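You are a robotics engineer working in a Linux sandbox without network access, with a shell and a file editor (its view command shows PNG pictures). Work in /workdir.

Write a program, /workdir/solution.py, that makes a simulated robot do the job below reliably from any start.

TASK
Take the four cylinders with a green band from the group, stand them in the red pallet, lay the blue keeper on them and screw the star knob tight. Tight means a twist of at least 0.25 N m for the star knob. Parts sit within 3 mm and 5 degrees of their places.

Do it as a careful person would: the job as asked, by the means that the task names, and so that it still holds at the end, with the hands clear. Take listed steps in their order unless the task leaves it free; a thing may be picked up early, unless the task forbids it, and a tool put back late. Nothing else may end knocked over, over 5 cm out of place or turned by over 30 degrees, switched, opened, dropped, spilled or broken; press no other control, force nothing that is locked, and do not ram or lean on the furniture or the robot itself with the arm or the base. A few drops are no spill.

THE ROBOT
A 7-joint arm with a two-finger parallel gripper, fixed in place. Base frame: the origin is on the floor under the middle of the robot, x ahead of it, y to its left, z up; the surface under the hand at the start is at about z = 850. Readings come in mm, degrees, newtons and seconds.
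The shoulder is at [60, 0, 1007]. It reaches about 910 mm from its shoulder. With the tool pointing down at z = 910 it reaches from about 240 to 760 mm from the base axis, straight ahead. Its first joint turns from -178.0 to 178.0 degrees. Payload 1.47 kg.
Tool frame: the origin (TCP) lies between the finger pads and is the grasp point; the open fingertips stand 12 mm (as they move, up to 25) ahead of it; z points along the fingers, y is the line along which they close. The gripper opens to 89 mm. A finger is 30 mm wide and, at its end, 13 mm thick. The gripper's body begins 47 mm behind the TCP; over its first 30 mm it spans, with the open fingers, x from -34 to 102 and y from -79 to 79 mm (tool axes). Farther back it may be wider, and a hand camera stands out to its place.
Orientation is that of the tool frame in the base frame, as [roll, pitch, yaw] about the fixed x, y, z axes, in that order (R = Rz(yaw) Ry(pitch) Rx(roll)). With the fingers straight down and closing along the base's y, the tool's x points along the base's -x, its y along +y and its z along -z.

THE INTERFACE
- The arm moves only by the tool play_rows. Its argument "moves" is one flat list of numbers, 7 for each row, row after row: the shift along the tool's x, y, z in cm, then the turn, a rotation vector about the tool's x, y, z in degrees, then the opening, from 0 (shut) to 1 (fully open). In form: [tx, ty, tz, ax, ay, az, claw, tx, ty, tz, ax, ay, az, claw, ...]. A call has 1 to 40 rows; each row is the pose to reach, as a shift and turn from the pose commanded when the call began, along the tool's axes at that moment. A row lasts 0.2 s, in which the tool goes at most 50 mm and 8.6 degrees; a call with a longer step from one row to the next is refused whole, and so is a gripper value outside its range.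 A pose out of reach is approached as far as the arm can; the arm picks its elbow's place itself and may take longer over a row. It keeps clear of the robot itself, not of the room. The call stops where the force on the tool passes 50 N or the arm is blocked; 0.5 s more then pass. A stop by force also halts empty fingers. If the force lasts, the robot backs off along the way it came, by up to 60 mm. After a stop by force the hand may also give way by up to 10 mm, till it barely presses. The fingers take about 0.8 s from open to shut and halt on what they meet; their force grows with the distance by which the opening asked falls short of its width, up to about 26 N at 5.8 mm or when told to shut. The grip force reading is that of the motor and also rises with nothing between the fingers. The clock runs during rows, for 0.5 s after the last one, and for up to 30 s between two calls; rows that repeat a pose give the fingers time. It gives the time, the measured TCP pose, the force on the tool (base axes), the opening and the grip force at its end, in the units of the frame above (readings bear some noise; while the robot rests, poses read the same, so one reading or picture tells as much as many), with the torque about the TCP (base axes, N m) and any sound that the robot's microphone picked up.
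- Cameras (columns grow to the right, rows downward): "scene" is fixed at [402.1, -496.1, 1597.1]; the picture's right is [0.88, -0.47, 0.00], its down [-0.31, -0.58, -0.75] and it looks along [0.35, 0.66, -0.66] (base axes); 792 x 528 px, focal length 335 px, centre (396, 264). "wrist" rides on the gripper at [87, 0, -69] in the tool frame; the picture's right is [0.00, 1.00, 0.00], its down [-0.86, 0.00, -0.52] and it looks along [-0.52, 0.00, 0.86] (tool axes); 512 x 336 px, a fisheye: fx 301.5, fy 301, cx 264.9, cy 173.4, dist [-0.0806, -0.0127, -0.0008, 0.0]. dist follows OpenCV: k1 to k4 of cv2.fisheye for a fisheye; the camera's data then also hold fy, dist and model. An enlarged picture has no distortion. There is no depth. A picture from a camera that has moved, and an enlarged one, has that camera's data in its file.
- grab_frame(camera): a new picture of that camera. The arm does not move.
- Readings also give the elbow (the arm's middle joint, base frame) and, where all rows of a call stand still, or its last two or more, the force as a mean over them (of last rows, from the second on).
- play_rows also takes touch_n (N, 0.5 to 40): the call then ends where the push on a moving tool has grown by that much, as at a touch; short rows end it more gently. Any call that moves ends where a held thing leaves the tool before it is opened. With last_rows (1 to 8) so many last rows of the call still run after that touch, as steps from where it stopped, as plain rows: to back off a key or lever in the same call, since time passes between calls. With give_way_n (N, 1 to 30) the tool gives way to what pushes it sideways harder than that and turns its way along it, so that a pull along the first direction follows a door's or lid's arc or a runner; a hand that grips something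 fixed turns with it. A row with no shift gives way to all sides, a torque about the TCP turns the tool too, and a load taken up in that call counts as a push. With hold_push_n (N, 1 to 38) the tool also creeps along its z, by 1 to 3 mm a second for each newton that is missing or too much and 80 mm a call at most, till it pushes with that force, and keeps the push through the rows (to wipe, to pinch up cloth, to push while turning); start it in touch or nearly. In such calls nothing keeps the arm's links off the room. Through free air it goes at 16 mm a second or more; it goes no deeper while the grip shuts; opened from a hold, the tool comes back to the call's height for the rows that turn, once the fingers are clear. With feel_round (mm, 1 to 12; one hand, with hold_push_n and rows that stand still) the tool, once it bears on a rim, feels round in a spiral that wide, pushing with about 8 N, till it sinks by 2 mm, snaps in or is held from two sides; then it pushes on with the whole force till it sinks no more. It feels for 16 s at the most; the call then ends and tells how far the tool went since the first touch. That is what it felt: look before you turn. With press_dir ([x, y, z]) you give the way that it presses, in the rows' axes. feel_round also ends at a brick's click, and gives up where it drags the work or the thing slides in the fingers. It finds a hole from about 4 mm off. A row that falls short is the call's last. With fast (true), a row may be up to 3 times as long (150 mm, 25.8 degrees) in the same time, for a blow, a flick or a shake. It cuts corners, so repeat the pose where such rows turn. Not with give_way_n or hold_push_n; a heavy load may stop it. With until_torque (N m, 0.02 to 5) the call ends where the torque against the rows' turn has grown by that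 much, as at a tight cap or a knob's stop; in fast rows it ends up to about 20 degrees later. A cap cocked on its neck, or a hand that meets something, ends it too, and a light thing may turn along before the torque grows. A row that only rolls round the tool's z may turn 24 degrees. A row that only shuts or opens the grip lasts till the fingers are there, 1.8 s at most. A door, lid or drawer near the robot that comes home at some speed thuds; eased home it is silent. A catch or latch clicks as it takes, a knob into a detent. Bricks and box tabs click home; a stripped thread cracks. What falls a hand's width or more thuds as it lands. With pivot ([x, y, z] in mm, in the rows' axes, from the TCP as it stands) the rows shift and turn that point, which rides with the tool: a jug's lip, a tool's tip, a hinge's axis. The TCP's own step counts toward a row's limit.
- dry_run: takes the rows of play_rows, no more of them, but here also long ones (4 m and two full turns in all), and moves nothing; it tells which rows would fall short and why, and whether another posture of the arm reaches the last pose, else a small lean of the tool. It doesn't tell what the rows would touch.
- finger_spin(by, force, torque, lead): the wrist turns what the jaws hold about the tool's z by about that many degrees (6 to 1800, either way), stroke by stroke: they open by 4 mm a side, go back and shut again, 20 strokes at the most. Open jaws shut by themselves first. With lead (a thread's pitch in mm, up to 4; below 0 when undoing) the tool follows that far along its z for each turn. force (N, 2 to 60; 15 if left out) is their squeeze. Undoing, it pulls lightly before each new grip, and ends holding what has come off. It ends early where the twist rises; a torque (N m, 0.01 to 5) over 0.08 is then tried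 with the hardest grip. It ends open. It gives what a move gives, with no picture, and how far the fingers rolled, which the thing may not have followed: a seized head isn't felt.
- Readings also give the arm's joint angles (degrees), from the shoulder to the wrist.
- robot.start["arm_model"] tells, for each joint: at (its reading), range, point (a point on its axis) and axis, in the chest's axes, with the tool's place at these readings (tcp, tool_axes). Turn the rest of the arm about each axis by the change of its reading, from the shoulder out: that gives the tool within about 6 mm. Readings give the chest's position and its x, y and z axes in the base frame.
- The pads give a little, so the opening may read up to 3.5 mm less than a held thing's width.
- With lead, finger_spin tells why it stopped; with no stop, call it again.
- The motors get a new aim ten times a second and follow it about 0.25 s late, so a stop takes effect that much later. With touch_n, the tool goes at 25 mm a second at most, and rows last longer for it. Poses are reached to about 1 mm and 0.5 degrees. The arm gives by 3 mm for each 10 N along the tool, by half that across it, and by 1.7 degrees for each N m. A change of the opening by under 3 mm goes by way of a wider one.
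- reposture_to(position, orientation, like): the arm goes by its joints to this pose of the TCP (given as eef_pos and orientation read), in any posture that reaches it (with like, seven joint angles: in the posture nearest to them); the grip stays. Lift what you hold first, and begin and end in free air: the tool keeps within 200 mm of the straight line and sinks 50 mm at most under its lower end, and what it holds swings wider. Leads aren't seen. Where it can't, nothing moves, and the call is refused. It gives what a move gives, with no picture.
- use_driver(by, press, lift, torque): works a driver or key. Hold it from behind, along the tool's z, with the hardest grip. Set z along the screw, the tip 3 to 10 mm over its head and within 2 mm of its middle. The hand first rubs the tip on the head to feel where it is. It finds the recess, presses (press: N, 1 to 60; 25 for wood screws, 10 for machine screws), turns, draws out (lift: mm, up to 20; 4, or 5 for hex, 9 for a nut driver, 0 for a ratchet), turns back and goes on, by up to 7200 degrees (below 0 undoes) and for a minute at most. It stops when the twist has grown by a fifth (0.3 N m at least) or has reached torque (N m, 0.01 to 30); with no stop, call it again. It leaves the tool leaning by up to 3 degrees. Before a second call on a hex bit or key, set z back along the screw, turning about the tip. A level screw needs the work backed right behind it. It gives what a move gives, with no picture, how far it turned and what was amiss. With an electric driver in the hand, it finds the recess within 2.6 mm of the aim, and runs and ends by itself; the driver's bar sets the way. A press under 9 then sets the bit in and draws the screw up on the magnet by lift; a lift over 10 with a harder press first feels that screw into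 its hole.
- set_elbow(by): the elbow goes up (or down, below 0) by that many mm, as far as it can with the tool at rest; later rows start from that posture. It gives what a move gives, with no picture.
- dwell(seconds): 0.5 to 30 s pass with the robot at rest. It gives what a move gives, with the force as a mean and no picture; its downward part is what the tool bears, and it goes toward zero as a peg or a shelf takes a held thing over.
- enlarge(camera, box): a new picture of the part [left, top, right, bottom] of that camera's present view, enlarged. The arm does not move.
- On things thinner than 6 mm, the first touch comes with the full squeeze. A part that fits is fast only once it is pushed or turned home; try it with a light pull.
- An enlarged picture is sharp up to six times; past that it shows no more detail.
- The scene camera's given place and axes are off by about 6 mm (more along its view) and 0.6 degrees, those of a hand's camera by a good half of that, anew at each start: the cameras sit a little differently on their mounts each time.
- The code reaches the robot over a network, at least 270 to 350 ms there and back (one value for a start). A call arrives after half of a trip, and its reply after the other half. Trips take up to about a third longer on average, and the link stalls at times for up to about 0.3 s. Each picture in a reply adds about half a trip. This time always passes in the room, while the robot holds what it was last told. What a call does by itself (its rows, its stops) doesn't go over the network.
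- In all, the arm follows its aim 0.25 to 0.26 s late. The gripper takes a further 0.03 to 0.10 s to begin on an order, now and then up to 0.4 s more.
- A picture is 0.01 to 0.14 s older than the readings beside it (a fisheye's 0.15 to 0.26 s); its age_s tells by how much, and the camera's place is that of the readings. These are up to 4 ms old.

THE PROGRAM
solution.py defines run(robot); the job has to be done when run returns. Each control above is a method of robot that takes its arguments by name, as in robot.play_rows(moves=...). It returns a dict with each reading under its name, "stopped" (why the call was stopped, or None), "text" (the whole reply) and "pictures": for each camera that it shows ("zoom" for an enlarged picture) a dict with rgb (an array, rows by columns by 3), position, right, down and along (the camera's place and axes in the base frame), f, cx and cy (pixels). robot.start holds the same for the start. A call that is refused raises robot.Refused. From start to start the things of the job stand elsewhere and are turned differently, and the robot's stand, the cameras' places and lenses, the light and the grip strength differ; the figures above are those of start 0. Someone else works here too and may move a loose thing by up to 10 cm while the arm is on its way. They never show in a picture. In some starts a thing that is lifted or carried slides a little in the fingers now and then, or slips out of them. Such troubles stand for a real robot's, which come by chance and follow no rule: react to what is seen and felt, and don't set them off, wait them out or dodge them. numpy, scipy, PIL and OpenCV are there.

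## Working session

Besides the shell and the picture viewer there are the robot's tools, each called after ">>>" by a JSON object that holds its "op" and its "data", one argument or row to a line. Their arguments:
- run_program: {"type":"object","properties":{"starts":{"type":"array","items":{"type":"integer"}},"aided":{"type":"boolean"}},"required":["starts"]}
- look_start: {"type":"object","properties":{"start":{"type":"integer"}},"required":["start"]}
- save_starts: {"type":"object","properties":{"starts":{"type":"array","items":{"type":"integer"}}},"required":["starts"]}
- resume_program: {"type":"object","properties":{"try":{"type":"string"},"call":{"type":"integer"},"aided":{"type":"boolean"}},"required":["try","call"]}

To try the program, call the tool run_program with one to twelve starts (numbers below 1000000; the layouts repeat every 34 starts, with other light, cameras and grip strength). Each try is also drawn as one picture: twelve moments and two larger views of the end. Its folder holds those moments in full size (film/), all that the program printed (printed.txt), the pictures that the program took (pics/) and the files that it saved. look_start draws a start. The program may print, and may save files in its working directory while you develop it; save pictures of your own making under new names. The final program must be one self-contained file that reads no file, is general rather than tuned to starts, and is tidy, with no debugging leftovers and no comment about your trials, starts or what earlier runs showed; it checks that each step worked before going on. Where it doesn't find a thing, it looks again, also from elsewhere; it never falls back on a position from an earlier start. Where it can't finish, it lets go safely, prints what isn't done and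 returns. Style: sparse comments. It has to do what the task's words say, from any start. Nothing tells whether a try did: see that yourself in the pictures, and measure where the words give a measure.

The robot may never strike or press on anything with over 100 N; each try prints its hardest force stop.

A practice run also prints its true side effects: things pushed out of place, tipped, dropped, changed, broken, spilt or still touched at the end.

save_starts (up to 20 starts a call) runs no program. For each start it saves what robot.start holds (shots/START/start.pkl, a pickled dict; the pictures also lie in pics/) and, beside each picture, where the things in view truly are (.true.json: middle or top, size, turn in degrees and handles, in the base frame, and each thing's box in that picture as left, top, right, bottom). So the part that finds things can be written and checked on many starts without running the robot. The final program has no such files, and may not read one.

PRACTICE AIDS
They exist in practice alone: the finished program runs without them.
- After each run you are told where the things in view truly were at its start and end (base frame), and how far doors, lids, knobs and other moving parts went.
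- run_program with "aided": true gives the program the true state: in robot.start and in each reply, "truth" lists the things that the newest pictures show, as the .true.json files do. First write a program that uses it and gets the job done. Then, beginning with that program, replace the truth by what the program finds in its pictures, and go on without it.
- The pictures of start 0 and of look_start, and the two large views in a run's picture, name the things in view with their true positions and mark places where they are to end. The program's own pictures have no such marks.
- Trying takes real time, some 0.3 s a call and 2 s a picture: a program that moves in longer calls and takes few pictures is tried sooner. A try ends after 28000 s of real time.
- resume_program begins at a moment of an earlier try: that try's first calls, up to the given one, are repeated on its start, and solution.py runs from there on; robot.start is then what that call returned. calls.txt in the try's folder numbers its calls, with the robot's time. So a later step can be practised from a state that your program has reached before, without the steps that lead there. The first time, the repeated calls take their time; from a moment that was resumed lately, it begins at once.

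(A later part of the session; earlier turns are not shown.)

>>> {"op": "run_program", "data": {
  "starts": [124,125,126,127,128,129,130,131,132,133,134,135]
}}

```text
start 124: the program ran to its end; ended at 1318 s after 533 calls; force stops 0; side effects: none; picture: runs/034_start124/film.png
truly, at the start (base frame, mm): transfer pallet middle [231.0, 301.0, 936.0], turned -94.0 degrees; banded cylinder middle [455.0, 480.0, 909.0], turned -48.0 degrees; banded cylinder middle [390.0, 612.0, 909.0], turned -19.0 degrees; banded cylinder middle [483.0, 312.0, 909.0], turned -65.0 degrees; banded cylinder middle [355.0, 464.0, 909.0], turned -77.0 degrees; keeper cross middle [543.0, 95.0, 874.0], turned -44.0 degrees; star knob middle [377.0, 201.0, 865.0], turned -130.0 degrees; black cylinder middle [559.0, 446.0, 909.0], turned 29.0 degrees; black cylinder middle [555.0, 519.0, 909.0], turned -8.0 degrees; black cylinder middle [560.0, 372.0, 909.0], turned 66.0 degrees; black cylinder middle [554.0, 595.0, 909.0], turned -45.0 degrees; black cylinder middle [631.0, 447.0, 909.0], turned 140.0 degrees; black cylinder middle [634.0, 372.0, 909.0], turned 103.0 degrees
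truly, at the end (base frame, mm): transfer pallet middle [231.0, 301.0, 936.0], turned -94.0 degrees; banded cylinder middle [273.0, 254.0, 921.0], turned -138.0 degrees; banded cylinder middle [183.0, 259.0, 921.0], turned -22.0 degrees; banded cylinder middle [278.0, 344.0, 921.0], turned -5.0 degrees; banded cylinder middle [188.0, 350.0, 921.0], turned 6.0 degrees; keeper cross middle [230.0, 302.0, 988.0], turned -3.0 degrees; star knob middle [231.0, 301.0, 1023.0], turned -56.0 degrees
Setback: the banded cylinder has slipped.
Setback: the banded cylinder has slipped.
Setback: the banded cylinder has slipped.
Setback: the star knob has left the fingers.
Done: four cylinders and the keeper are on the pallet, and the knob is tight.

start 125: the program ran to its end; ended at 996 s after 360 calls; force stops 0; side effects: none; picture: runs/034_start125/film.png
truly, at the start (base frame, mm): transfer pallet middle [211.0, 360.0, 936.0], turned 42.0 degrees; banded cylinder middle [370.0, 676.0, 909.0], turned -29.0 degrees; banded cylinder middle [241.0, 569.0, 909.0], turned -34.0 degrees; banded cylinder middle [301.0, 519.0, 909.0], turned -109.0 degrees; banded cylinder middle [380.0, 581.0, 909.0], turned 133.0 degrees; keeper cross middle [474.0, 311.0, 873.0], turned -137.0 degrees; star knob middle [634.0, 145.0, 865.0], turned -48.0 degrees; black cylinder middle [490.0, 514.0, 909.0], turned 66.0 degrees; black cylinder middle [488.0, 587.0, 909.0], turned 29.0 degrees
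truly, at the end (base frame, mm): transfer pallet middle [211.0, 360.0, 936.0], turned 42.0 degrees; banded cylinder middle [207.0, 296.0, 921.0], turned -60.0 degrees; banded cylinder middle [148.0, 364.0, 921.0], turned 57.0 degrees; banded cylinder middle [215.0, 423.0, 921.0], turned -19.0 degrees; banded cylinder middle [275.0, 356.0, 921.0], turned -168.0 degrees; keeper cross middle [210.0, 360.0, 988.0], turned -49.0 degrees; star knob middle [211.0, 360.0, 1023.0], turned 134.0 degrees
Done: four cylinders and the keeper are on the pallet, and the knob is tight.

start 126: the program ran to its end; ended at 989 s after 354 calls; force stops 0; side effects: none; picture: runs/034_start126/film.png
truly, at the start (base frame, mm): transfer pallet middle [261.0, 262.0, 936.0], turned -135.0 degrees; banded cylinder middle [357.0, 547.0, 909.0], turned 137.0 degrees; banded cylinder middle [412.0, 500.0, 909.0], turned 42.0 degrees; banded cylinder middle [591.0, 276.0, 909.0], turned 43.0 degrees; banded cylinder middle [119.0, 393.0, 909.0], turned -140.0 degrees; keeper cross middle [487.0, 9.0, 873.0], turned 143.0 degrees; star knob middle [646.0, 101.0, 869.0], turned 91.0 degrees
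truly, at the end (base frame, mm): transfer pallet middle [261.0, 262.0, 936.0], turned -135.0 degrees; banded cylinder middle [261.0, 199.0, 921.0], turned -3.0 degrees; banded cylinder middle [197.0, 262.0, 921.0], turned -117.0 degrees; banded cylinder middle [324.0, 261.0, 921.0], turned -47.0 degrees; banded cylinder middle [261.0, 325.0, 921.0], turned -111.0 degrees; keeper cross middle [260.0, 262.0, 988.0], turned -135.0 degrees; star knob middle [261.0, 262.0, 1023.0], turned -126.0 degrees
Done: four cylinders and the keeper are on the pallet, and the knob is tight.

start 127: the program ran to its end; ended at 975 s after 357 calls; force stops 0; side effects: none; picture: runs/034_start127/film.png
truly, at the start (base frame, mm): transfer pallet middle [222.0, 354.0, 936.0], turned -7.0 degrees; banded cylinder middle [249.0, 695.0, 909.0], turned -64.0 degrees; banded cylinder middle [428.0, 429.0, 909.0], turned -18.0 degrees; banded cylinder middle [322.0, 548.0, 909.0], turned 148.0 degrees; banded cylinder middle [358.0, 624.0, 909.0], turned 175.0 degrees; keeper cross middle [472.0, 183.0, 874.0], turned -111.0 degrees; star knob middle [635.0, 289.0, 865.0], turned -161.0 degrees
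truly, at the end (base frame, mm): transfer pallet middle [222.0, 354.0, 936.0], turned -7.0 degrees; banded cylinder middle [171.0, 315.0, 921.0], turned -144.0 degrees; banded cylinder middle [271.0, 394.0, 921.0], turned -58.0 degrees; banded cylinder middle [181.0, 403.0, 921.0], turned -161.0 degrees; banded cylinder middle [261.0, 304.0, 921.0], turned -165.0 degrees; keeper cross middle [221.0, 354.0, 988.0], turned -97.0 degrees; star knob middle [222.0, 354.0, 1023.0], turned 15.0 degrees
Done: four cylinders and the keeper are on the pallet, and the knob is tight.

start 128: the program ran to its end; ended at 957 s after 361 calls; force stops 0; side effects: none; picture: runs/034_start128/film.png
truly, at the start (base frame, mm): transfer pallet middle [182.0, 401.0, 936.0], turned -48.0 degrees; banded cylinder middle [431.0, 473.0, 909.0], turned 137.0 degrees; banded cylinder middle [390.0, 642.0, 909.0], turned -39.0 degrees; banded cylinder middle [352.0, 444.0, 909.0], turned -7.0 degrees; banded cylinder middle [296.0, 505.0, 909.0], turned 17.0 degrees; keeper cross middle [389.0, 202.0, 873.0], turned -131.0 degrees; star knob middle [578.0, 138.0, 865.0], turned -6.0 degrees
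truly, at the end (base frame, mm): transfer pallet middle [182.0, 401.0, 936.0], turned -48.0 degrees; banded cylinder middle [119.0, 405.0, 921.0], turned -63.0 degrees; banded cylinder middle [177.0, 337.0, 921.0], turned 30.0 degrees; banded cylinder middle [186.0, 463.0, 921.0], turned 83.0 degrees; banded cylinder middle [245.0, 397.0, 921.0], turned -14.0 degrees; keeper cross middle [181.0, 401.0, 988.0], turned -139.0 degrees; star knob middle [182.0, 401.0, 1023.0], turned 134.0 degrees
Done: four cylinders and the keeper are on the pallet, and the knob is tight.

start 129: the program ran to its end; ended at 1102 s after 438 calls; force stops 0; side effects: none; picture: runs/034_start129/film.png
truly, at the start (base frame, mm): transfer pallet middle [186.0, 357.0, 936.0], turned -115.0 degrees; banded cylinder middle [282.0, 639.0, 909.0], turned 98.0 degrees; banded cylinder middle [380.0, 315.0, 909.0], turned 144.0 degrees; banded cylinder middle [442.0, 377.0, 909.0], turned 80.0 degrees; banded cylinder middle [525.0, 313.0, 909.0], turned -45.0 degrees; keeper cross middle [643.0, 134.0, 872.0], turned -45.0 degrees; star knob middle [367.0, 70.0, 865.0], turned -18.0 degrees; keeper tray middle [494.0, 147.0, 857.0], turned -46.0 degrees
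truly, at the end (base frame, mm): transfer pallet middle [186.0, 357.0, 936.0], turned -115.0 degrees; banded cylinder middle [207.0, 298.0, 921.0], turned -20.0 degrees; banded cylinder middle [125.0, 335.0, 921.0], turned -16.0 degrees; banded cylinder middle [246.0, 379.0, 921.0], turned 83.0 degrees; banded cylinder middle [165.0, 417.0, 921.0], turned 75.0 degrees; keeper cross middle [185.0, 357.0, 988.0], turned -25.0 degrees; star knob middle [186.0, 357.0, 1023.0], turned 75.0 degrees
Setback: the banded cylinder is no longer where it was.
Setback: the banded cylinder has slipped.
Done: four cylinders and the keeper are on the pallet, and the knob is tight.

start 130: the program ran to its end; ended at 1117 s after 435 calls; force stops 0; side effects: none; picture: runs/034_start130/film.png
truly, at the start (base frame, mm): transfer pallet middle [254.0, 428.0, 936.0], turned -30.0 degrees; banded cylinder middle [349.0, 720.0, 909.0], turned 125.0 degrees; banded cylinder middle [468.0, 467.0, 909.0], turned -31.0 degrees; banded cylinder middle [370.0, 542.0, 909.0], turned 123.0 degrees; banded cylinder middle [297.0, 623.0, 909.0], turned 17.0 degrees; keeper cross middle [537.0, 313.0, 874.0], turned -55.0 degrees; star knob middle [652.0, 246.0, 869.0], turned 61.0 degrees
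truly, at the end (base frame, mm): transfer pallet middle [231.0, 371.0, 936.0], turned -30.0 degrees; banded cylinder middle [246.0, 309.0, 921.0], turned -34.0 degrees; banded cylinder middle [214.0, 433.0, 921.0], turned 49.0 degrees; banded cylinder middle [292.0, 387.0, 921.0], turned 84.0 degrees; banded cylinder middle [168.0, 354.0, 921.0], turned 18.0 degrees; keeper cross middle [230.0, 371.0, 988.0], turned 60.0 degrees; star knob middle [231.0, 371.0, 1023.0], turned -169.0 degrees
Setback: the views of the pallet do not agree.
Done: four cylinders and the keeper are on the pallet, and the knob is tight.

start 131: the program ran to its end; ended at 1204 s after 461 calls; force stops 0; side effects: none; picture: runs/034_start131/film.png
truly, at the start (base frame, mm): transfer pallet middle [164.0, 313.0, 936.0], turned 9.0 degrees; banded cylinder middle [339.0, 727.0, 909.0], turned -67.0 degrees; banded cylinder middle [208.0, 603.0, 909.0], turned -107.0 degrees; banded cylinder middle [431.0, 373.0, 909.0], turned 89.0 degrees; banded cylinder middle [338.0, 516.0, 909.0], turned 172.0 degrees; keeper cross middle [375.0, 110.0, 873.0], turned 177.0 degrees; star knob middle [582.0, 245.0, 865.0], turned -148.0 degrees; keeper tray middle [472.0, 104.0, 857.0], turned -39.0 degrees
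truly, at the end (base frame, mm): transfer pallet middle [164.0, 313.0, 936.0], turned 9.0 degrees; banded cylinder middle [126.0, 263.0, 921.0], turned 94.0 degrees; banded cylinder middle [215.0, 277.0, 921.0], turned 133.0 degrees; banded cylinder middle [201.0, 365.0, 921.0], turned 95.0 degrees; banded cylinder middle [112.0, 350.0, 921.0], turned -141.0 degrees; keeper cross middle [163.0, 313.0, 988.0], turned -80.0 degrees; star knob middle [164.0, 313.0, 1023.0], turned -51.0 degrees
Setback: the keeper has left the fingers.
Done: four cylinders and the keeper are on the pallet, and the knob is tight.

start 132: the program ran to its end; ended at 1108 s after 413 calls; force stops 0; side effects: none; picture: runs/034_start132/film.png
truly, at the start (base frame, mm): transfer pallet middle [208.0, 327.0, 936.0], turned 42.0 degrees; banded cylinder middle [398.0, 616.0, 909.0], turned 25.0 degrees; banded cylinder middle [595.0, 257.0, 909.0], turned 25.0 degrees; banded cylinder middle [304.0, 582.0, 909.0], turned -168.0 degrees; banded cylinder middle [395.0, 438.0, 909.0], turned 145.0 degrees; keeper cross middle [362.0, 84.0, 872.0], turned 93.0 degrees; star knob middle [492.0, 178.0, 869.0], turned -142.0 degrees; keeper tray middle [519.0, 110.0, 857.0], turned -46.0 degrees; black cylinder middle [525.0, 408.0, 909.0], turned 66.0 degrees; black cylinder middle [599.0, 407.0, 909.0], turned 103.0 degrees; black cylinder middle [523.0, 481.0, 909.0], turned 29.0 degrees; black cylinder middle [596.0, 482.0, 909.0], turned 140.0 degrees
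truly, at the end (base frame, mm): transfer pallet middle [208.0, 327.0, 936.0], turned 42.0 degrees; banded cylinder middle [205.0, 263.0, 921.0], turned 132.0 degrees; banded cylinder middle [211.0, 390.0, 921.0], turned 47.0 degrees; banded cylinder middle [145.0, 331.0, 921.0], turned -10.0 degrees; banded cylinder middle [272.0, 322.0, 921.0], turned 56.0 degrees; keeper cross middle [208.0, 327.0, 988.0], turned -138.0 degrees; star knob middle [208.0, 327.0, 1023.0], turned -58.0 degrees
Setback: the keeper has left the fingers.
Done: four cylinders and the keeper are on the pallet, and the knob is tight.

start 133: the program ran to its end; ended at 1067 s after 393 calls; force stops 0; side effects: none; picture: runs/034_start133/film.png
truly, at the start (base frame, mm): transfer pallet middle [194.0, 323.0, 936.0], turned -172.0 degrees; banded cylinder middle [245.0, 595.0, 909.0], turned 122.0 degrees; banded cylinder middle [257.0, 501.0, 909.0], turned 148.0 degrees; banded cylinder middle [370.0, 631.0, 909.0], turned 66.0 degrees; banded cylinder middle [504.0, 331.0, 909.0], turned -126.0 degrees; keeper cross middle [496.0, 126.0, 873.0], turned -71.0 degrees; star knob middle [691.0, 96.0, 865.0], turned 157.0 degrees; keeper tray middle [408.0, 117.0, 857.0], turned -60.0 degrees
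truly, at the end (base frame, mm): transfer pallet middle [194.0, 323.0, 936.0], turned -172.0 degrees; banded cylinder middle [244.0, 284.0, 921.0], turned -9.0 degrees; banded cylinder middle [232.0, 373.0, 921.0], turned 108.0 degrees; banded cylinder middle [155.0, 273.0, 921.0], turned 87.0 degrees; banded cylinder middle [144.0, 360.0, 921.0], turned 39.0 degrees; keeper cross middle [194.0, 323.0, 988.0], turned 7.0 degrees; star knob middle [194.0, 323.0, 1023.0], turned -46.0 degrees
Setback: the banded cylinder has slipped.
Done: four cylinders and the keeper are on the pallet, and the knob is tight.

start 134: the program ran to its end; ended at 1040 s after 394 calls; force stops 0; side effects: none; picture: runs/034_start134/film.png
truly, at the start (base frame, mm): transfer pallet middle [304.0, 312.0, 936.0], turned -35.0 degrees; banded cylinder middle [333.0, 625.0, 909.0], turned 128.0 degrees; banded cylinder middle [531.0, 292.0, 909.0], turned -39.0 degrees; banded cylinder middle [459.0, 501.0, 909.0], turned 166.0 degrees; banded cylinder middle [385.0, 570.0, 909.0], turned -106.0 degrees; keeper cross middle [421.0, 80.0, 873.0], turned 39.0 degrees; star knob middle [640.0, 233.0, 865.0], turned -74.0 degrees
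truly, at the end (base frame, mm): transfer pallet middle [304.0, 312.0, 936.0], turned -35.0 degrees; banded cylinder middle [241.0, 302.0, 921.0], turned 117.0 degrees; banded cylinder middle [293.0, 374.0, 921.0], turned -38.0 degrees; banded cylinder middle [366.0, 323.0, 921.0], turned 101.0 degrees; banded cylinder middle [314.0, 249.0, 921.0], turned 71.0 degrees; keeper cross middle [304.0, 312.0, 988.0], turned 144.0 degrees; star knob middle [304.0, 312.0, 1023.0], turned 54.0 degrees
Setback: the banded cylinder is no longer where it was.
Done: four cylinders and the keeper are on the pallet, and the knob is tight.

start 135: the program ran to its end; ended at 1061 s after 399 calls; force stops 0; side effects: none; picture: runs/034_start135/film.png
truly, at the start (base frame, mm): transfer pallet middle [178.0, 340.0, 936.0], turned 91.0 degrees; banded cylinder middle [250.0, 676.0, 909.0], turned -120.0 degrees; banded cylinder middle [532.0, 358.0, 909.0], turned -71.0 degrees; banded cylinder middle [387.0, 417.0, 909.0], turned 148.0 degrees; banded cylinder middle [357.0, 485.0, 909.0], turned -132.0 degrees; keeper cross middle [449.0, 35.0, 873.0], turned 151.0 degrees; star knob middle [538.0, 144.0, 869.0], turned 79.0 degrees; black cylinder middle [490.0, 443.0, 909.0], turned 66.0 degrees; black cylinder middle [488.0, 517.0, 909.0], turned 29.0 degrees; keeper tray middle [482.0, 141.0, 857.0], turned -29.0 degrees; black cylinder middle [564.0, 443.0, 909.0], turned 103.0 degrees; black cylinder middle [484.0, 590.0, 909.0], turned -8.0 degrees; black cylinder middle [560.0, 517.0, 909.0], turned 140.0 degrees
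truly, at the end (base frame, mm): transfer pallet middle [178.0, 340.0, 936.0], turned 91.0 degrees; banded cylinder middle [133.0, 293.0, 921.0], turned 159.0 degrees; banded cylinder middle [224.0, 296.0, 921.0], turned -111.0 degrees; banded cylinder middle [221.0, 385.0, 921.0], turned 108.0 degrees; banded cylinder middle [132.0, 383.0, 921.0], turned -72.0 degrees; keeper cross middle [178.0, 339.0, 988.0], turned -89.0 degrees; star knob middle [178.0, 340.0, 1023.0], turned -106.0 degrees
Setback: the banded cylinder is no longer where it was.
Done: four cylinders and the keeper are on the pallet, and the knob is tight.
```

```bash
cd /workdir && cat build.sh && ./build.sh final && wc -l solution.py && sed -n 1,330p solution.py
```

```text
#!/bin/bash
cd /workdir
cat src/a_base.py src/b_vision.py src/b_world.py src/c_arm.py src/d_job.py > src/all.py
if [ "$1" = final ]; then cp src/all.py solution.py; else cat src/all.py $@ dev/wrap.py > solution.py; fi
python -m py_compile solution.py
1187 solution.py
"""Loads the transfer pallet: four banded cylinders, the keeper, then the star knob.

Lengths are in mm and angles in degrees. A pose is a place p and a rotation matrix R.
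"""
from contextlib import suppress
from itertools import product

import cv2
import numpy as np
from scipy.spatial.transform import Rotation

X, Y, Z = np.eye(3)
DOWN = np.diag([1.0, -1.0, -1.0])
TABLE = 850.0
SHOULDER = np.array([60.0, 0.0, 1006.5])
UPPER_ARM, FOREARM, OFFSET, HAND = 297.6, 351.2, 76.0, 246.8
CAMERA = np.array([87.0, 0.0, -69.0])
FULL_OPENING = 88.8
MAX_TWIST = 150


class Setback(Exception):
    """A step did not work; the job goes on from a new survey."""


# ---------------------------------------------------------------- geometry

def turn(vector):
    return Rotation.from_rotvec(vector, degrees=True).as_matrix()


def turn_of(R):
    return Rotation.from_matrix(R).as_rotvec(degrees=True)


def norm(v):
    return np.linalg.norm(v, axis=-1)


def unit(v):
    return v / np.maximum(norm(v), 1e-9)[..., None]


def wrap(angle, period=360):
    return (angle + period / 2) % period - period / 2


def at(p, z):
    return np.array([p[0], p[1], z], float)


def apart(a, b):
    return norm((a - b)[..., :2])


def swing(a, b):
    """The shortest turn, as a rotation vector, from direction a to direction b."""
    axis = np.cross(a, b)
    return unit(axis) * np.degrees(np.arctan2(norm(axis), a @ b))


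def tilt_of(R):
    return np.degrees(np.arccos(np.clip(R[..., 2, 2], -1, 1)))


def yaw_of(R):
    return np.degrees(np.arctan2(R[..., 1, 0] - R[..., 0, 1], R[..., 0, 0] + R[..., 1, 1]))


def heading(p):
    return np.degrees(np.arctan2(p[..., 1], p[..., 0] - SHOULDER[0]))


def polar(angle, radius, z):
    return at(SHOULDER + turn(Z * angle) @ X * radius, z)


def hand(yaw, pitch=0.0):
    """Fingers down, the camera's side toward yaw and raised by pitch."""
    return turn(Z * yaw) @ turn(-Y * pitch) @ DOWN


def twist_of(p, R):
    """About the last joint's angle at this pose."""
    return wrap(heading(p) - yaw_of(R @ DOWN))


def slack(p, R):
    """How far the pose lies within the arm's reach."""
    z = R[..., 2]
    wrist = p - HAND * z - SHOULDER
    along = (wrist * z).sum(-1)
    outer = UPPER_ARM + FOREARM - np.hypot(along, norm(wrist - along[..., None] * z) - OFFSET)
    return np.minimum(outer, np.minimum(apart(p, SHOULDER), norm(wrist[..., :2]) + 30) - 205)


def forearm(p, R):
    """Points along the forearm, from the wrist to about where the elbow is."""
    z = R[..., 2]
    wrist = p - HAND * z - SHOULDER
    wrist = wrist - OFFSET * unit(wrist - (wrist * z).sum(-1)[..., None] * z)
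    u, span = unit(wrist), norm(wrist)[..., None]
    along = (span ** 2 + UPPER_ARM ** 2 - FOREARM ** 2) / (2 * span)
    elbow = along * u + 0.8 * np.sqrt(np.maximum(UPPER_ARM ** 2 - along ** 2, 0)) * unit(Z - u[..., 2:] * u)
    return np.moveaxis(SHOULDER + np.linspace(wrist, elbow, 6), 0, -2)


def arc(p0, R0, p1, R1, bulge, count=36):
    """Poses round the robot that keep the wrist in range, bent by bulge (heading, radius)."""
    k = np.linspace(0, 1, count)[:, None]
    ends = [[heading(p), apart(p, SHOULDER), p[2], twist_of(p, R),
             *turn(-Z * heading(p)) @ swing(-Z, R[:, 2])] for p, R in ((p0, R0), (p1, R1))]
    way = (1 - k) * ends[0] + k * ends[1]
    way[:, :2] += np.sin(np.pi * k) * bulge
    about = turn(way[:, :1] * Z)
    ps = about[:, :, 0] * way[:, 1:2] + way[:, 2:3] * Z + at(SHOULDER, 0)
    return ps, about @ turn(way[:, 4:]) @ turn(-way[:, 3:4] * Z) @ DOWN


# ---------------------------------------------------------------- pictures

class View:
    """A wrist picture with the tool's pose; mount is the camera's place and turn on the tool."""

    def __init__(self, picture, p, R, mount):
        self.picture, self.p, self.R, self.mount = picture, p, R, mount
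        self.rgb = np.float32(picture["rgb"])
        if picture.get("dist") is not None:
            v, u = np.indices(self.rgb.shape[:2])
            side, below = abs(u - picture["cx"]), v - picture["cy"]
            fingers = (below > 40) & (side > 105 - 0.2 * below) & (side < 110 + 0.9 * below)
            self.rgb[fingers | (np.hypot(side, below) > 262)] = np.nan

    @property
    def eye(self):
        return self.p + self.R @ self.mount[:3]

    def project(self, points):
        c = self.picture
        axes = np.array([c["right"], c["down"], c["along"]]) @ turn(self.R @ self.mount[3:]).T
        x, y, z = np.moveaxis((points - self.eye) @ axes.T, -1, 0)
        if c.get("dist") is None:
            scale = 1 / np.maximum(z, 1e-3)
        else:
            r = np.hypot(x, y) + 1e-9
            angle = np.arctan2(r, z)
            scale = angle * np.polyval([*c["dist"][::-1], 1], np.minimum(angle, 1.2) ** 2) / r
        return c["cx"] + c["f"] * x * scale - 0.5, c["cy"] + c.get("fy", c["f"]) * y * scale - 0.5

    def sample(self, points):
        u, v = np.float32(self.project(points))
        return cv2.remap(self.rgb, u, v, cv2.INTER_LINEAR, borderValue=(np.nan,) * 3)


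def tint(rgb, colour):
    """Rises by about 1 on entering a patch of that colour."""
    r, g, b = np.moveaxis(rgb, -1, 0)
    total = r + g + b + 25
    if colour == "dark":
        return -np.log(total) / 0.45
    excess, scale = {"red": (r - g, 0.14), "green": (g - np.maximum(r, b), 0.1),
                     "blue": (b - r - 0.13 * total, 0.16), "brass": (np.minimum(r, g) - b, 0.12)}[colour]
    return np.clip(excess / total / scale, 0, 1.5)


def find_edges(view, edge, colour, reach):
    """Searches across a model edge; gives the directions, how far off it lies, found, and in view."""
    points, along, outward = edge
    rays = points - view.eye
    across = unit(np.cross(along, rays))
    across *= np.sign((across * outward).sum(1))[:, None]
    step = max(0.7 * norm(rays).mean() / view.picture["f"], reach / 12, 0.15)
    count = int(reach / step) + 7
    offsets = np.arange(-count, count + 1) * step
    rgb = view.sample(points[:, None] + offsets[:, None] * across[:, None])
    in_view = np.isfinite(rgb).all((1, 2))
    rgb = np.nan_to_num(rgb)
    inside = tint(rgb, colour)
    inside = (inside[:, 1:] + inside[:, :-1]) / 2
    drop = inside[:, :-5] - inside[:, 5:]
    best = (np.minimum(drop, 1.3) * (1 - 0.3 * abs(offsets[3:-3]) / offsets[-1]))[:, 2:-2].argmax(1) + 2
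    rows, near = np.arange(len(points)), best[:, None] + np.arange(-2, 8)
    weights = norm(np.diff(rgb, axis=1))[rows[:, None], near] ** 2 + 1e-6
    off = (weights * (offsets[near] + step / 2)).sum(1) / weights.sum(1)
    return across, off, in_view & (drop[rows, best] > 0.6), in_view


# An edge is an array of three rows: its points, their tangents and their outward directions.

def circle(radius, count=36, centre=(0, 0)):
    angle = np.linspace(0, 2 * np.pi, count + 1)
    return np.c_[centre[0] + radius * np.cos(angle), centre[1] + radius * np.sin(angle), 0 * angle]


def fourfold(quarter):
    return np.vstack([quarter @ turn(Z * 90 * i).T for i in range(4)] + [quarter[:1]])


def rim(polygon, z):
    along = unit(np.diff(polygon, axis=0))
    return np.array([(polygon[1:] + polygon[:-1]) / 2 + z * Z, along, np.cross(along, Z)])


def facing(edge, eye):
    return (unit(eye - edge[0]) * edge[2]).sum(1)


def prism(polygon, z0, z1, eye):
    """The two ends' share of an upright prism's silhouette."""
    edge = rim(polygon, 0)
    upper = (facing(edge, eye) > 0) != (eye[2] > (z0 + z1) / 2)
    edge[0, :, 2] = np.where(upper, z1, z0)
    edge[2, :, 2] = np.where(upper, 1, -1)
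    return edge


def flanks(radius, z0, z1, eye, count=4):
    """The two straight lines of a drum's silhouette."""
    half = np.arccos(radius / max(norm(eye[:2]), radius))
    angle = np.arctan2(eye[1], eye[0]) + np.repeat([-half, half], count)
    outward = np.c_[np.cos(angle), np.sin(angle), 0 * angle]
    heights = np.tile(np.linspace(z0, z1, count + 2)[1:-1], 2)
    return np.array([radius * outward + heights[:, None] * Z, 0 * outward + Z, outward])


def drum(radius, z0, z1):
    rings = np.vstack([circle(r, 8 + int(r / 2)) for r in np.arange(radius, 0, -20)])
    return np.vstack([rings + z * Z for z in np.linspace(z0, z1, 2 + int((z1 - z0) / 25))])


def leaning(tilt):
    return [turn(turn(Z * yaw) @ X * tilt) for yaw in range(0, 360, 45)]


# ---------------------------------------------------------------- parts

class Part:
    """A thing with a pose (t, R), found by fitting its edges to pictures.

    A loose part is WIDTH wide where it is gripped, HOLD up its axis and DEPTH ahead of the TCP.
    Held within SLANT of the tool's axis, it goes into its place by ENTRY, with no more than PUSH;
    the hand needs LIFT above that. It may be set down at any of the TILTS.
    """
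    ENOUGH = 0.5

    def __init__(self, t, R=np.eye(3)):
        self.t, self.R, self.support = np.array(t, float), R, np.zeros(1)

    @property
    def seen(self):
        return np.median(self.support) > self.ENOUGH

    def shows_in(self, views):
        """Whether the views show the part at this very pose."""
        fit = self.fitted(views, (3, 3, 5, 1.5, 1.5, 3))
        return fit.support.sum() > 0.3 and norm(fit.t - self.t) < 6 and norm(swing(fit.R[:, 2], self.R[:, 2])) < 4

    def solids(self):
        return [points @ self.R.T + self.t for points in self.SOLIDS]

    def fitted(self, views, spread, reaches=(8, 5, 3, 2, 1.5), axes=np.eye(3), mount_spread=(1e-3,) * 6):
        """A copy moved onto the edges in the views; its support is the share matched in each.

        The spreads tell how far the pose (along and about axes) and the camera's mount may
        change. Every view may also be shifted a little, as the arm's readings are noisy.
        """
        part = type(self)(self.t, self.R)
        noise = [(0.002 * norm(v.eye - self.t) if len(views) > 1 else 1e-3) for v in views]
        prior = np.r_[spread, mount_spread, np.repeat(noise, 3)] ** -2.0
        state = np.zeros(len(prior))
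        for reach in reaches:
            slopes, errors, owners, in_view = [np.zeros((0, len(state)))], [[]], [], np.zeros(len(views))
            for i, view in enumerate(views):
                own = slice(12 + 3 * i, 15 + 3 * i)
                for colour, edge in self.edges(part.R.T @ (view.eye - part.t)):
                    if not edge.size:
                        continue
                    edge = edge @ part.R.T
                    edge[0] += part.t - state[own]
                    across, off, found, visible = find_edges(view, edge, colour, reach)
                    slope = np.zeros((len(off), len(state)))
                    slope[:, :12] = np.c_[
                        across @ axes, np.radians(np.cross(edge[0] - part.t, across)) @ axes,
                        -across @ view.R, np.radians(np.cross(across, edge[0] - view.eye)) @ view.R]
                    slope[:, own] = -across
                    slopes.append(slope[found])
                    errors.append(off[found])
                    owners += [i] * found.sum()
                    in_view[i] += visible.sum()
            slopes, errors, change = np.vstack(slopes), np.concatenate(errors), 0 * state
            for width in (1, 0.5, 0.25, 0.15, 0.15):
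                weights = (0.3 * reach * (1 + ((errors - slopes @ change) / (width * reach)) ** 2)) ** -2
                change = np.linalg.solve(slopes.T @ (slopes * weights[:, None]) + np.diag(prior),
                                         slopes.T @ (weights * errors) - prior * state)
            state += change
            part.t, part.R = part.t + axes @ change[:3], turn(axes @ change[3:6]) @ part.R
            views[0].mount += change[6:12]
        matched = np.bincount(np.int64(owners), abs(errors - slopes @ change) < 0.8, len(views))
        part.support = matched / np.maximum(in_view, 30)
        return part


class Pallet(Part):
    """Origin: the middle of its underside."""
    NAME, SIZE, ENOUGH = "pallet", 150, 0.33
    FLOOR, EDGE, FACE, STUD = 12.0, 27.0, 30.0, 172.0
    SPREAD = (9, 9, 0.1, 0.01, 0.01, 9)
    OUTLINE = fourfold(np.array([[x, -89.8, 0] for x in np.linspace(-89.8, 89.8, 15)[:-1]]))
    POCKETS = fourfold(np.array([[45.0, 45.0, 0]]))[:4]
    SOLIDS = [np.vstack([OUTLINE, OUTLINE + FACE * Z]), drum(8, 0, STUD)]

    def edges(self, eye):
        sides = rim(self.OUTLINE, self.EDGE)
        holes = np.hstack([rim(circle(24.55, 24, pocket), self.EDGE) for pocket in self.POCKETS])
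        return [("red", sides[:, facing(sides, eye) < 0]), ("dark", holes[:, facing(holes, eye) > 0.15])]

    @classmethod
    def rests(cls, place):
        for places in ([place], place + circle(22, 6)[1:]):
            yield [cls(at(p, TABLE), turn(Z * yaw)) for p in places for yaw in range(0, 90, 15)], cls.SPREAD


class Zone(Part):
    """The room in which a pallet may stand once it has been moved."""
    SOLIDS = [drum(230, 0, Pallet.STUD)]


class Tube(Part):
    """Any of the cylinders. Origin: its middle; both ends are alike."""
    RADIUS, HALF = 23.5, 59.0
```

```bash
cd /workdir && sed -n 330,760p solution.py
```

```text
    RADIUS, HALF = 23.5, 59.0
    SOLIDS = [drum(RADIUS, -HALF, HALF)]

    def edges(self, eye):
        dark = [flanks(self.RADIUS, -self.HALF, self.HALF, eye, 6)]
        if abs(eye[2]) > self.HALF + 0.4 * norm(eye[:2]):
            end = rim(circle(23.3, 20), np.sign(eye[2]) * 57.7)
            dark.append(end[:, facing(end, eye) < 0])
            if norm(eye[:2]) > 0.25 * abs(eye[2]):
                dark.append(rim(circle(17.8, 20), np.sign(eye[2]) * 58))
        return [("dark", np.hstack(dark))]


class Band(Part):
    """The green band round a tube's middle."""
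    HALF = 12.55

    def edges(self, eye):
        borders = np.hstack([rim(circle(Tube.RADIUS, 56), z) for z in (-self.HALF, self.HALF)])
        # At a grazing angle the band mirrors the table.
        borders = borders[:, ((unit(at(eye, 0)) * borders[2]).sum(1) > 0.55) & (facing(borders, eye) > 0.2)]
        borders[2] = borders[0] * Z / self.HALF
        return [("green", borders)]


class Cylinder(Tube):
    NAME, SIZE = "banded cylinder", 95
    WIDTH, HOLD, DEPTH = 47, 28.0, 3.0
    SLANT, ENTRY, PUSH, LIFT = 17, 17.0, 12, 63
    TILTS = (0, 10, -10, 90, -90)

    def edges(self, eye):
        return Band(self.t).edges(eye) + super().edges(eye)

    def shows_in(self, views):
        return Band(self.t, self.R).shows_in(views)

    @classmethod
    def rests(cls, place):
        yield [cls(at(place, TABLE + cls.HALF))], (12, 12, 3, 1, 1, 0.01)
        lying = [turn(Z * yaw) @ turn(Y * 90) for yaw in range(0, 180, 20)]
        yield [cls(at(place, TABLE + cls.RADIUS), R) for R in lying], (12, 12, 6, 4, 4, 15)
        face = at(place, TABLE + Pallet.FACE)
        yield [cls(face + p + cls.HALF * Z) for p in circle(14, 6)], (12, 12, 3, 1, 1, 0.01)
        yield [cls(face + (cls.RADIUS + 35 * R[2, 2]) * Z, R) for R in lying + leaning(25)], (12,) * 6
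        yield [cls(face + 15 * Z, R) for R in leaning(70)], (12,) * 6


class Keeper(Part):
    """Origin: under its middle, level with the ends of its spigots."""
    NAME, SIZE = "keeper", 115
    WIDTH, HOLD, DEPTH = 32, 32.0, 13.0
    SLANT, ENTRY, PUSH, LIFT = 36, 54.0, 8, 65
    TILTS = (0, 10, -10, 20, -20)
    SEAT, PLATE, TOP = 118.0, 19.0, 40.0
    ARM = np.vstack([[[x, -20.9, 0] for x in np.linspace(20.9, 63.1, 7)[:-1]],
                     circle(20.9, 24)[:13] @ turn(-Z * 90).T + 63.1 * X,
                     [[x, 20.9, 0] for x in np.linspace(63.1, 20.9, 7)[1:-1]]])
    OUTLINE = fourfold(ARM @ turn(Z * 45).T)
    SOLIDS = [drum(84, 0, PLATE), drum(16, 0, TOP)]

    def edges(self, eye):
        return [("blue", prism(self.OUTLINE, 13, self.PLATE, eye))]

    @classmethod
    def rests(cls, place):
        spins = [turn(Z * yaw) for yaw in range(0, 90, 15)]
        yield [cls(at(place, TABLE + 3), spin) for spin in spins], (9, 9, 5, 4, 4, 9)
        yield [cls(at(place, TABLE + 12), R @ spin) for R in leaning(12) for spin in spins[::2]], (12,) * 6


class Knob(Part):
    """Origin: the mouth of its bore; a lobe points along x."""
    NAME, SIZE = "star knob", 55
    WIDTH, HOLD, DEPTH = 42, 23.5, 13.5
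    SLANT, ENTRY, PUSH, LIFT = 2, 7.0, 3, 35
    TILTS = (0, 10, -10, 60, -60, 75, -75, 90, -90)
    BOSS, UNDER, UPPER, TOP = 9.9, 17.6, 29.1, 30.5
    OUTLINE = circle(1, 72) * (18.9 + 2.43 * np.cos(np.linspace(0, 12 * np.pi, 73)))[:, None]
    SOLIDS = [drum(21, UNDER, TOP), drum(BOSS, 0, UNDER)]

    def edges(self, eye):
        star = prism(self.OUTLINE, self.UNDER, self.UPPER, eye)
        boss = np.hstack([prism(circle(self.BOSS, 24), 0, self.UNDER, eye), flanks(self.BOSS, 0, self.UNDER, eye)])
        points = boss[0]
        crossing = points + (eye - points) * ((self.UNDER - points[:, 2]) / (eye[2] - points[:, 2]))[:, None]
        boss = boss[:, (points[:, 2] < self.UNDER - 1) & (norm(crossing[:, :2]) > 21.4)]
        dot = rim(circle(5.9, 24), self.TOP)
        return [("dark", np.hstack([star, boss])), ("brass", dot[:, unit(eye - dot[0])[:, 2] > 0.3])]

    @classmethod
    def rests(cls, place):
        def resting(R):
            low = (np.vstack(cls.SOLIDS) @ R.T)[:, 2].min()
            return cls(at(place - R[:, 2] * 20, TABLE + 1 - low), R)
        for tilt in (0, 180):
            yield [resting(turn(Z * yaw) @ turn(X * tilt)) for yaw in (0, 20, 40)], (6, 6, 4, 4, 4, 15)
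        for tilt in (60, 90):
            yield [resting(turn(Z * yaw) @ turn(X * tilt)) for yaw in range(0, 360, 30)], (6, 6, 3, 12, 12, 15)


# ---------------------------------------------------------------- maps of the table

CELL = 2.5
GRID = np.moveaxis(np.mgrid[-400:1000:CELL, -850:950:CELL, 0:1][..., 0], 0, -1)
RADII = apart(GRID, SHOULDER)
MARGINS = (3, 7, 12, 20)
ARM_RADIUS = 82


def cells(points):
    index = np.rint((points[..., :2] - GRID[0, 0, :2]) / CELL).astype(np.int32)
    return np.clip(index, 0, np.array(RADII.shape, np.int32) - 1)


def lookup(layer, points):
    index = cells(points)
    return layer[index[..., 0], index[..., 1]]


def footprint(points):
    return cv2.fillConvexPoly(np.zeros(RADII.shape, np.uint8), cv2.convexHull(cells(points))[..., ::-1], 1)


def disc(outer, inner=-1.0):
    count = int(outer / CELL)
    r = CELL * np.hypot(*np.mgrid[-count:count + 1, -count:count + 1])
    return np.uint8((r > inner) & (r <= outer))


def blurred(layer, outer, inner=-1.0):
    kernel = disc(outer, inner)
    return cv2.filter2D(np.float32(layer), -1, kernel / kernel.sum())


def peaks(score, least, spacing=35):
    """The places of a map's maxima, best first."""
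    found = (score > least) & (score == cv2.dilate(score, disc(spacing / 2)))
    places = []
    for p in GRID[found][np.argsort(-score[found])]:
        if all(apart(p, other) > spacing for other in places):
            places.append(p)
    return places


class Survey:
    """What several pictures from above show when they are laid onto level planes."""

    def __init__(self, views):
        foot, low, middle, high = (np.array([v.sample(GRID + (TABLE + z) * Z) for v in views])
                                   for z in (6, 24, 56, 112))
        white = np.array([np.nanpercentile(plane[RADII < 800], 85, axis=0) for plane in low])[:, None, None]

        def mean(layers, weights=1.0):
            return np.nansum(layers * weights, 0) / ((np.isfinite(layers) * weights).sum(0) + 1e-3)

        def patch(planes, colour, inside, around):
            layer = mean(tint(planes, colour))
            return blurred(layer, inside) - blurred(layer, 1.3 * around, around)

        def darkness(planes):
            return np.clip((0.52 - (planes / white)[..., ::2].max(-1)) / 0.22, 0, 1)

        warm = np.fmin.reduce((foot / white) @ (X - Z)) > 0.055
        self.clutter = np.uint8(blurred(warm, 30) > 0.35)
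        self.bare = cv2.medianBlur(np.uint8(np.fmax.reduce((foot / white).min(-1)) > 0.72), 5) * (1 - self.clutter)
        table = footprint(GRID[cv2.erode(self.bare, disc(20)) > 0]) * (abs(RADII - 550) < 330)

        # The tubes mirror the table when seen from steeply above, so slanting views count most.
        slant = np.array([np.clip(apart(GRID, v.eye) / 200, 0.2, 1) ** 4 for v in views])
        solid = np.min([darkness(planes) for planes in (foot, middle, high)], axis=0)
        tubes = [Tube(at(p, TABLE + Tube.HALF)).fitted(views, (6, 6, 0.5, 0.1, 0.1, 0.01), (9, 5, 3, 2))
                 for p in peaks(blurred(mean(solid, slant), 20) * table, 0.25)]
        self.tubes = [tube for tube in tubes if np.sort(tube.support)[-2:].sum() > 0.38]

        dark = np.nan_to_num(np.fmin.reduce(darkness(low)), nan=0.5)
        knobs = blurred(dark, 17, 8) - blurred(dark, 31, 25) + 3 * patch(low, "brass", 7, 15)
        knobs *= table * (blurred(self.clutter, 35) < 0.5)
        self.places = {Pallet: peaks(patch(low, "red", 90, 130) * table, 0.3, 90),
                       Cylinder: peaks(patch(middle, "green", 24, 45) * table, 0.03, 45),
                       Keeper: peaks(patch(low, "blue", 50, 90) * table, 0.3, 90),
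                       Knob: [p for p in peaks(knobs, 0.3) if all(apart(p, t.t) > 35 for t in self.tubes)]}


def box(xs, ys, zs, spacing=12):
    axes = [np.linspace(a, b, 2 + int(abs(b - a) / spacing)) for a, b in (xs, ys, zs)]
    return np.array([p for p in product(*axes) if any(v in (a[0], a[-1]) for v, a in zip(p, axes))])


def gripper(opening):
    """Points on the hand, in the tool frame."""
    inner, tip = opening / 2, np.interp(opening, [30, 47, 89], [23.5, 21, 12])
    finger = np.vstack([box((-15, 15), (inner, inner + 14), (-15, tip)),
                        box((-17, 17), (inner, inner + 28), (-47, -15))])
    return np.vstack([finger, finger * (1, -1, 1), box((-34, 34), (-79, 79), (-85, -47)),
                      box((34, 105), (-30, 30), (-95, -48)), box((-42, 42), (-45, 45), (-230, -85), 30)])


class Ground:
    """The heights of all that stands on the table, widened by each of the MARGINS."""

    def __init__(self, solids, clutter):
        top = np.float32(TABLE + 150 * clutter)
        for points in solids:
            top = np.maximum(top, footprint(points) * np.float32(points[:, 2].max()))
        wide = [cv2.dilate(top, disc(margin)) for margin in MARGINS]
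        self.layers = np.dstack([w + (w > TABLE) * margin / 2 for w, margin in zip(wide, MARGINS)])
        self.under_arm = cv2.dilate(top, disc(ARM_RADIUS + 15)) + ARM_RADIUS

    def is_bare(self, points):
        return lookup(self.layers, points)[..., 0] <= TABLE

    def shortfall(self, ps, Rs, cloud):
        """How far each pose has to rise for the cloud and the arm to clear everything, for each margin."""
        points = ps[:, None] + cloud @ Rs.transpose(0, 2, 1)
        arm = forearm(ps, Rs)
        return np.maximum((lookup(self.layers, points) - points[..., 2:]).max(1),
                          (lookup(self.under_arm, arm) - arm[..., 2]).max(1)[:, None] + np.array(MARGINS) / 2)

    def cost(self, ps, Rs, cloud, lift):
        """Of working at each pose, coming from lift above it."""
        room = (self.shortfall(ps, Rs, cloud) < 0).sum(1)
        twist = abs(twist_of(ps, Rs)) / MAX_TWIST
        reach = np.minimum(slack(ps, Rs), slack(ps + lift * Z, Rs))
        cost = np.array([np.inf, 14, 6, 2, 0])[room] + twist ** 4 + np.clip(20 - reach, 0, 20) / 8
        return np.where((twist < 1) & (reach > 4), cost, np.inf)

    def route(self, p0, R0, p1, R1, cloud, low):
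        """A way above everything; a low one keeps a load close over the table."""
        best = np.inf, None, None
        for bulge in sorted(product((0, -9, 9, -18, 18), (0, -60, 60, -130, 130, -210)), key=lambda b: norm(b)):
            ps, Rs = arc(p0, R0, p1, R1, bulge)
            rises = self.shortfall(ps, Rs, cloud) + 12
            if low:
                rises = np.maximum(rises, (TABLE + 26 - ps[:, 2] - (Rs[:, 2] @ cloud.T).min(1))[:, None])
            along = np.r_[0, np.cumsum(apart(ps[1:], ps[:-1]))]
            for rise, penalty in zip(rises.T, (900, 400, 120, 0)):
                z = ps[:, 2] + (rise if low else np.maximum(rise, 0))
                z = (z - 1.5 * np.maximum(abs(along[:, None] - along) - 15, 0)).max(1)
                way = np.c_[ps[:, :2], z]
                cost = penalty + along[-1] + abs(np.diff(np.r_[p0[2], z, p1[2]])).sum() + low * 3 * z.mean()
                if cost < best[0] and slack(way, Rs).min() > 2 and heading(way).max() < 110:
                    best = cost, way, Rs
        if best[1] is None:
            raise Setback("there is no free way within reach")
        return best[1:]


# ---------------------------------------------------------------- the arm

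HINDERED = ("out of reach", "leant on")


class Arm:
    """Moves in the base frame and keeps track of the measured and the commanded pose."""

    def __init__(self, robot):
        self.robot = robot
        self.mount = np.r_[CAMERA, 0, 0, 0]
        self.offsets = []
        self.target = self.lens = None
        self.read(robot.start)
        self.sync()
        self.claw = 0.0 if robot.start["gripper_force"] > 10 else min(self.opening / FULL_OPENING, 1.0)

    def read(self, reply):
        model = self.robot.start["arm_model"]
        p = np.array(model["tcp"], float)
        for i in reversed(range(7)):
            R = turn(unit(np.array(model["axis"][i])) * (reply["joint angles"][i] - model["at"][i]))
            p = model["point"][i] + R @ (p - model["point"][i])
        # The joint angles are less noisy than the TCP reading, which gives their offset.
        self.offsets = self.offsets[-11:] + [reply["eef_pos"] - p]
        self.p = p + np.mean(self.offsets, axis=0)
        self.R = Rotation.from_euler("xyz", reply["orientation"], degrees=True).as_matrix()
        self.opening = reply["opening"]
        self.reply = reply
        return reply

    def call(self, control, **arguments):
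        try:
            return self.read(getattr(self.robot, control)(**arguments))
        except self.robot.Refused as refusal:
            raise Setback(f"{control} was refused: {refusal}") from None

    def sync(self):
        self.aim_p, self.aim_R = self.p, self.R

    @property
    def holding(self):
        return self.claw == 0 and self.opening > 8 and self.reply["gripper_force"] > 4

    def follow(self, ps, Rs, step=40.0, **options):
        """Goes through these poses, easing in and out; tells whether it got to the last."""
        self.target = ps[-1], Rs[-1]
        ps, Rs = np.array([self.aim_p, *ps]), np.array([self.aim_R, *Rs])
        shifts, turns = np.diff(ps, axis=0), turn_of(Rs[:-1].transpose(0, 2, 1) @ Rs[1:])
        marks = np.r_[0, np.cumsum(np.maximum(norm(shifts), norm(turns) * step / 8) + 1e-6)]
        pace = np.zeros(0)
        while pace.sum() < marks[-1]:
            k = np.arange(len(pace) + 1)
            pace = np.minimum(step, 1.5 * 1.7 ** np.minimum(k + 2, k[::-1]))
        way = np.interp(np.cumsum(pace) / pace.sum() * marks[-1], marks, np.arange(len(marks)))
        way = np.r_[way, way[-1], way[-1]]
        i = np.minimum(way.astype(int), len(shifts) - 1)
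        share = (way - i)[:, None]
        ps, Rs = ps[i] + share * shifts[i], Rs[i] @ turn(share * turns[i])
        while len(ps):
            turns = turn_of(self.aim_R.T @ Rs[:40])
            count = int(np.cumprod(norm(turns) < 165).sum())
            rows = np.c_[(ps[:count] - self.aim_p) @ self.aim_R / 10, turns[:count], [self.claw] * count]
            reply = self.call("play_rows", moves=rows.ravel().tolist(), **options)
            p, R, ps, Rs = ps[count - 1], Rs[count - 1], ps[count:], Rs[count:]
            miss = turn_of(R.T @ self.R)
            if reply["stopped"] or norm(self.p - p) > 12 or any(sign in reply["text"] for sign in HINDERED):
                self.sync()
                return False
            trust = 0.0 if len(ps) else 0.3
            self.aim_p, self.aim_R = p + trust * (self.p - p), R @ turn(trust * miss)
        return True

    def move(self, p, R=None, step=40.0, **options):
        return self.follow([p], [self.aim_R if R is None else R], step, **options)

    def set_fingers(self, width):
        self.claw = float(np.clip(width / FULL_OPENING, 0, 1))
        self.call("play_rows", moves=[0, 0, 0, 0, 0, 0, self.claw] * 4)

    def press(self, force):
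        """Bears down for a moment, giving way to the sides."""
        self.call("play_rows", moves=[0, 0, 0, 0, 0, 0, self.claw] * 8, hold_push_n=force, give_way_n=2)
        self.sync()

    def spin(self, **arguments):
        reply = self.call("finger_spin", **arguments)
        self.claw = min(self.opening / FULL_OPENING, 1.0)
        self.sync()
        return reply

    def repose(self, p, R):
        """Goes by the joints, which also brings the elbow back to the top; tells whether there was a way."""
        try:
            self.read(self.robot.reposture_to(
                position=p.tolist(), orientation=Rotation.from_matrix(R).as_euler("xyz", degrees=True).tolist(),
                like=[float(heading(p)), 0, 0, 90, 0, 90, float(twist_of(p, R))]))
        except self.robot.Refused:
            return False
        self.sync()
        if self.reply["stopped"]:
            raise Setback(self.reply["stopped"])
        return True

    def look(self, point=None, size=0.0):
        """The whole picture, or an enlarged one that reaches by size round a point."""
        if point is None:
            picture = self.robot.grab_frame(camera="wrist")["pictures"]["wrist"]
            self.lens = View(picture, self.p, self.R, self.mount)
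            return self.lens
        middle = np.array(self.lens.project(self.lens.p + self.lens.R @ self.R.T @ (point - self.p)))
        half = self.lens.picture["f"] * np.arctan2(size, norm(point - self.p - self.R @ CAMERA))
        corners = np.clip([middle - half, middle + half], 0, self.lens.rgb.shape[1::-1])
        if (corners[1] - corners[0]).min() < half / 2:
            raise Setback("the place to look at is out of view")
        picture = self.robot.enlarge(camera="wrist", box=corners.ravel().tolist())["pictures"]["zoom"]
        return View(picture, self.p, self.R, self.mount)


# ---------------------------------------------------------------- the job

SWEEP = ((90, 480), (50, 480), (10, 480), (-30, 480))
STATIONS = ((48, 560), (38, 380), (16, 560), (0, 380), (-16, 560), (-38, 380), (-48, 560))
SPINS = [turn(Z * yaw) for yaw in range(0, 360, 10)]
NUDGES = [0 * X, 0 * X, *circle(2, 6)[[0, 3, 1, 4, 2, 5]], *circle(3.8, 10)[:-1]]
DETOUR = 25.0
LEAD, STROKE_START = 1.25, -90
TIGHT, FIRM = 0.35, 0.55
ROUNDS, STALLS = 32, 10


class Job:
    def __init__(self, robot):
        self.arm = Arm(robot)
        self.chance = np.random.default_rng(1)
        self.middle = self.map = self.pallet = self.held = None
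        self.ground = Ground([], 0 * RADII)
        self.calibrated = self.tight = False
        self.loaded, self.misses = [], []
        self.stalls = 0
        self.remaining = "the cylinders, the keeper and the knob"

    # ---- looking

    def overlook(self, angle, radius, z=1370.0, pitch=31.0):
        """Takes the camera there, or as near as the robot's own mast allows."""
        angle = np.clip(angle, -75, np.interp(radius, [380, 500], [88, 100]))
        for inward, outward in ((0, 0), (6, 15), (14, 30), (28, 0)):
            yaw = angle - np.sign(angle) * inward
            R = hand(yaw, pitch)
            if self.arm.repose(polar(yaw, radius + outward, z) - R @ CAMERA, R):
                return
        raise Setback("the camera cannot be brought to its place")

    def scan(self, stations):
        views = []
        for angle, radius in stations:
            self.overlook(angle, radius)
            views.append(self.arm.look())
        return Survey(views)

    def survey(self):
        self.arm.set_fingers(FULL_OPENING)
        if self.middle is None:
            places = self.scan(SWEEP).places
            angles = [heading(p) for p in places[Pallet][:1] + places[Keeper][:1] + places[Cylinder][:3]]
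            if not angles:
                raise Setback("no part is in view")
            self.middle = (min(angles) + max(angles)) / 2
        shift = self.chance.uniform(-1, 1, 2) * (7, 20) * min(1 + self.stalls / 2, 3)
        self.map = self.scan([(self.middle + angle + shift[0], radius + shift[1]) for angle, radius in STATIONS])

    def inspect(self, place, size):
        """Enlarged views of a place from three sides."""
        distance = apart(place, SHOULDER)
        radius = np.clip(distance, 390, 560)
        views = []
        for side in (np.array([-230, 0, 230]) + self.chance.uniform(-20, 20, 3) * min(self.stalls, 4)) / radius:
            pitch = 31 + np.degrees(np.arctan2(distance * np.cos(side) - radius, 1320 - place[2]))
            self.overlook(heading(place) + np.degrees(side), radius, 1320, np.clip(pitch, 12, 40))
            views.append(self.arm.look(place, size))
        return views
```

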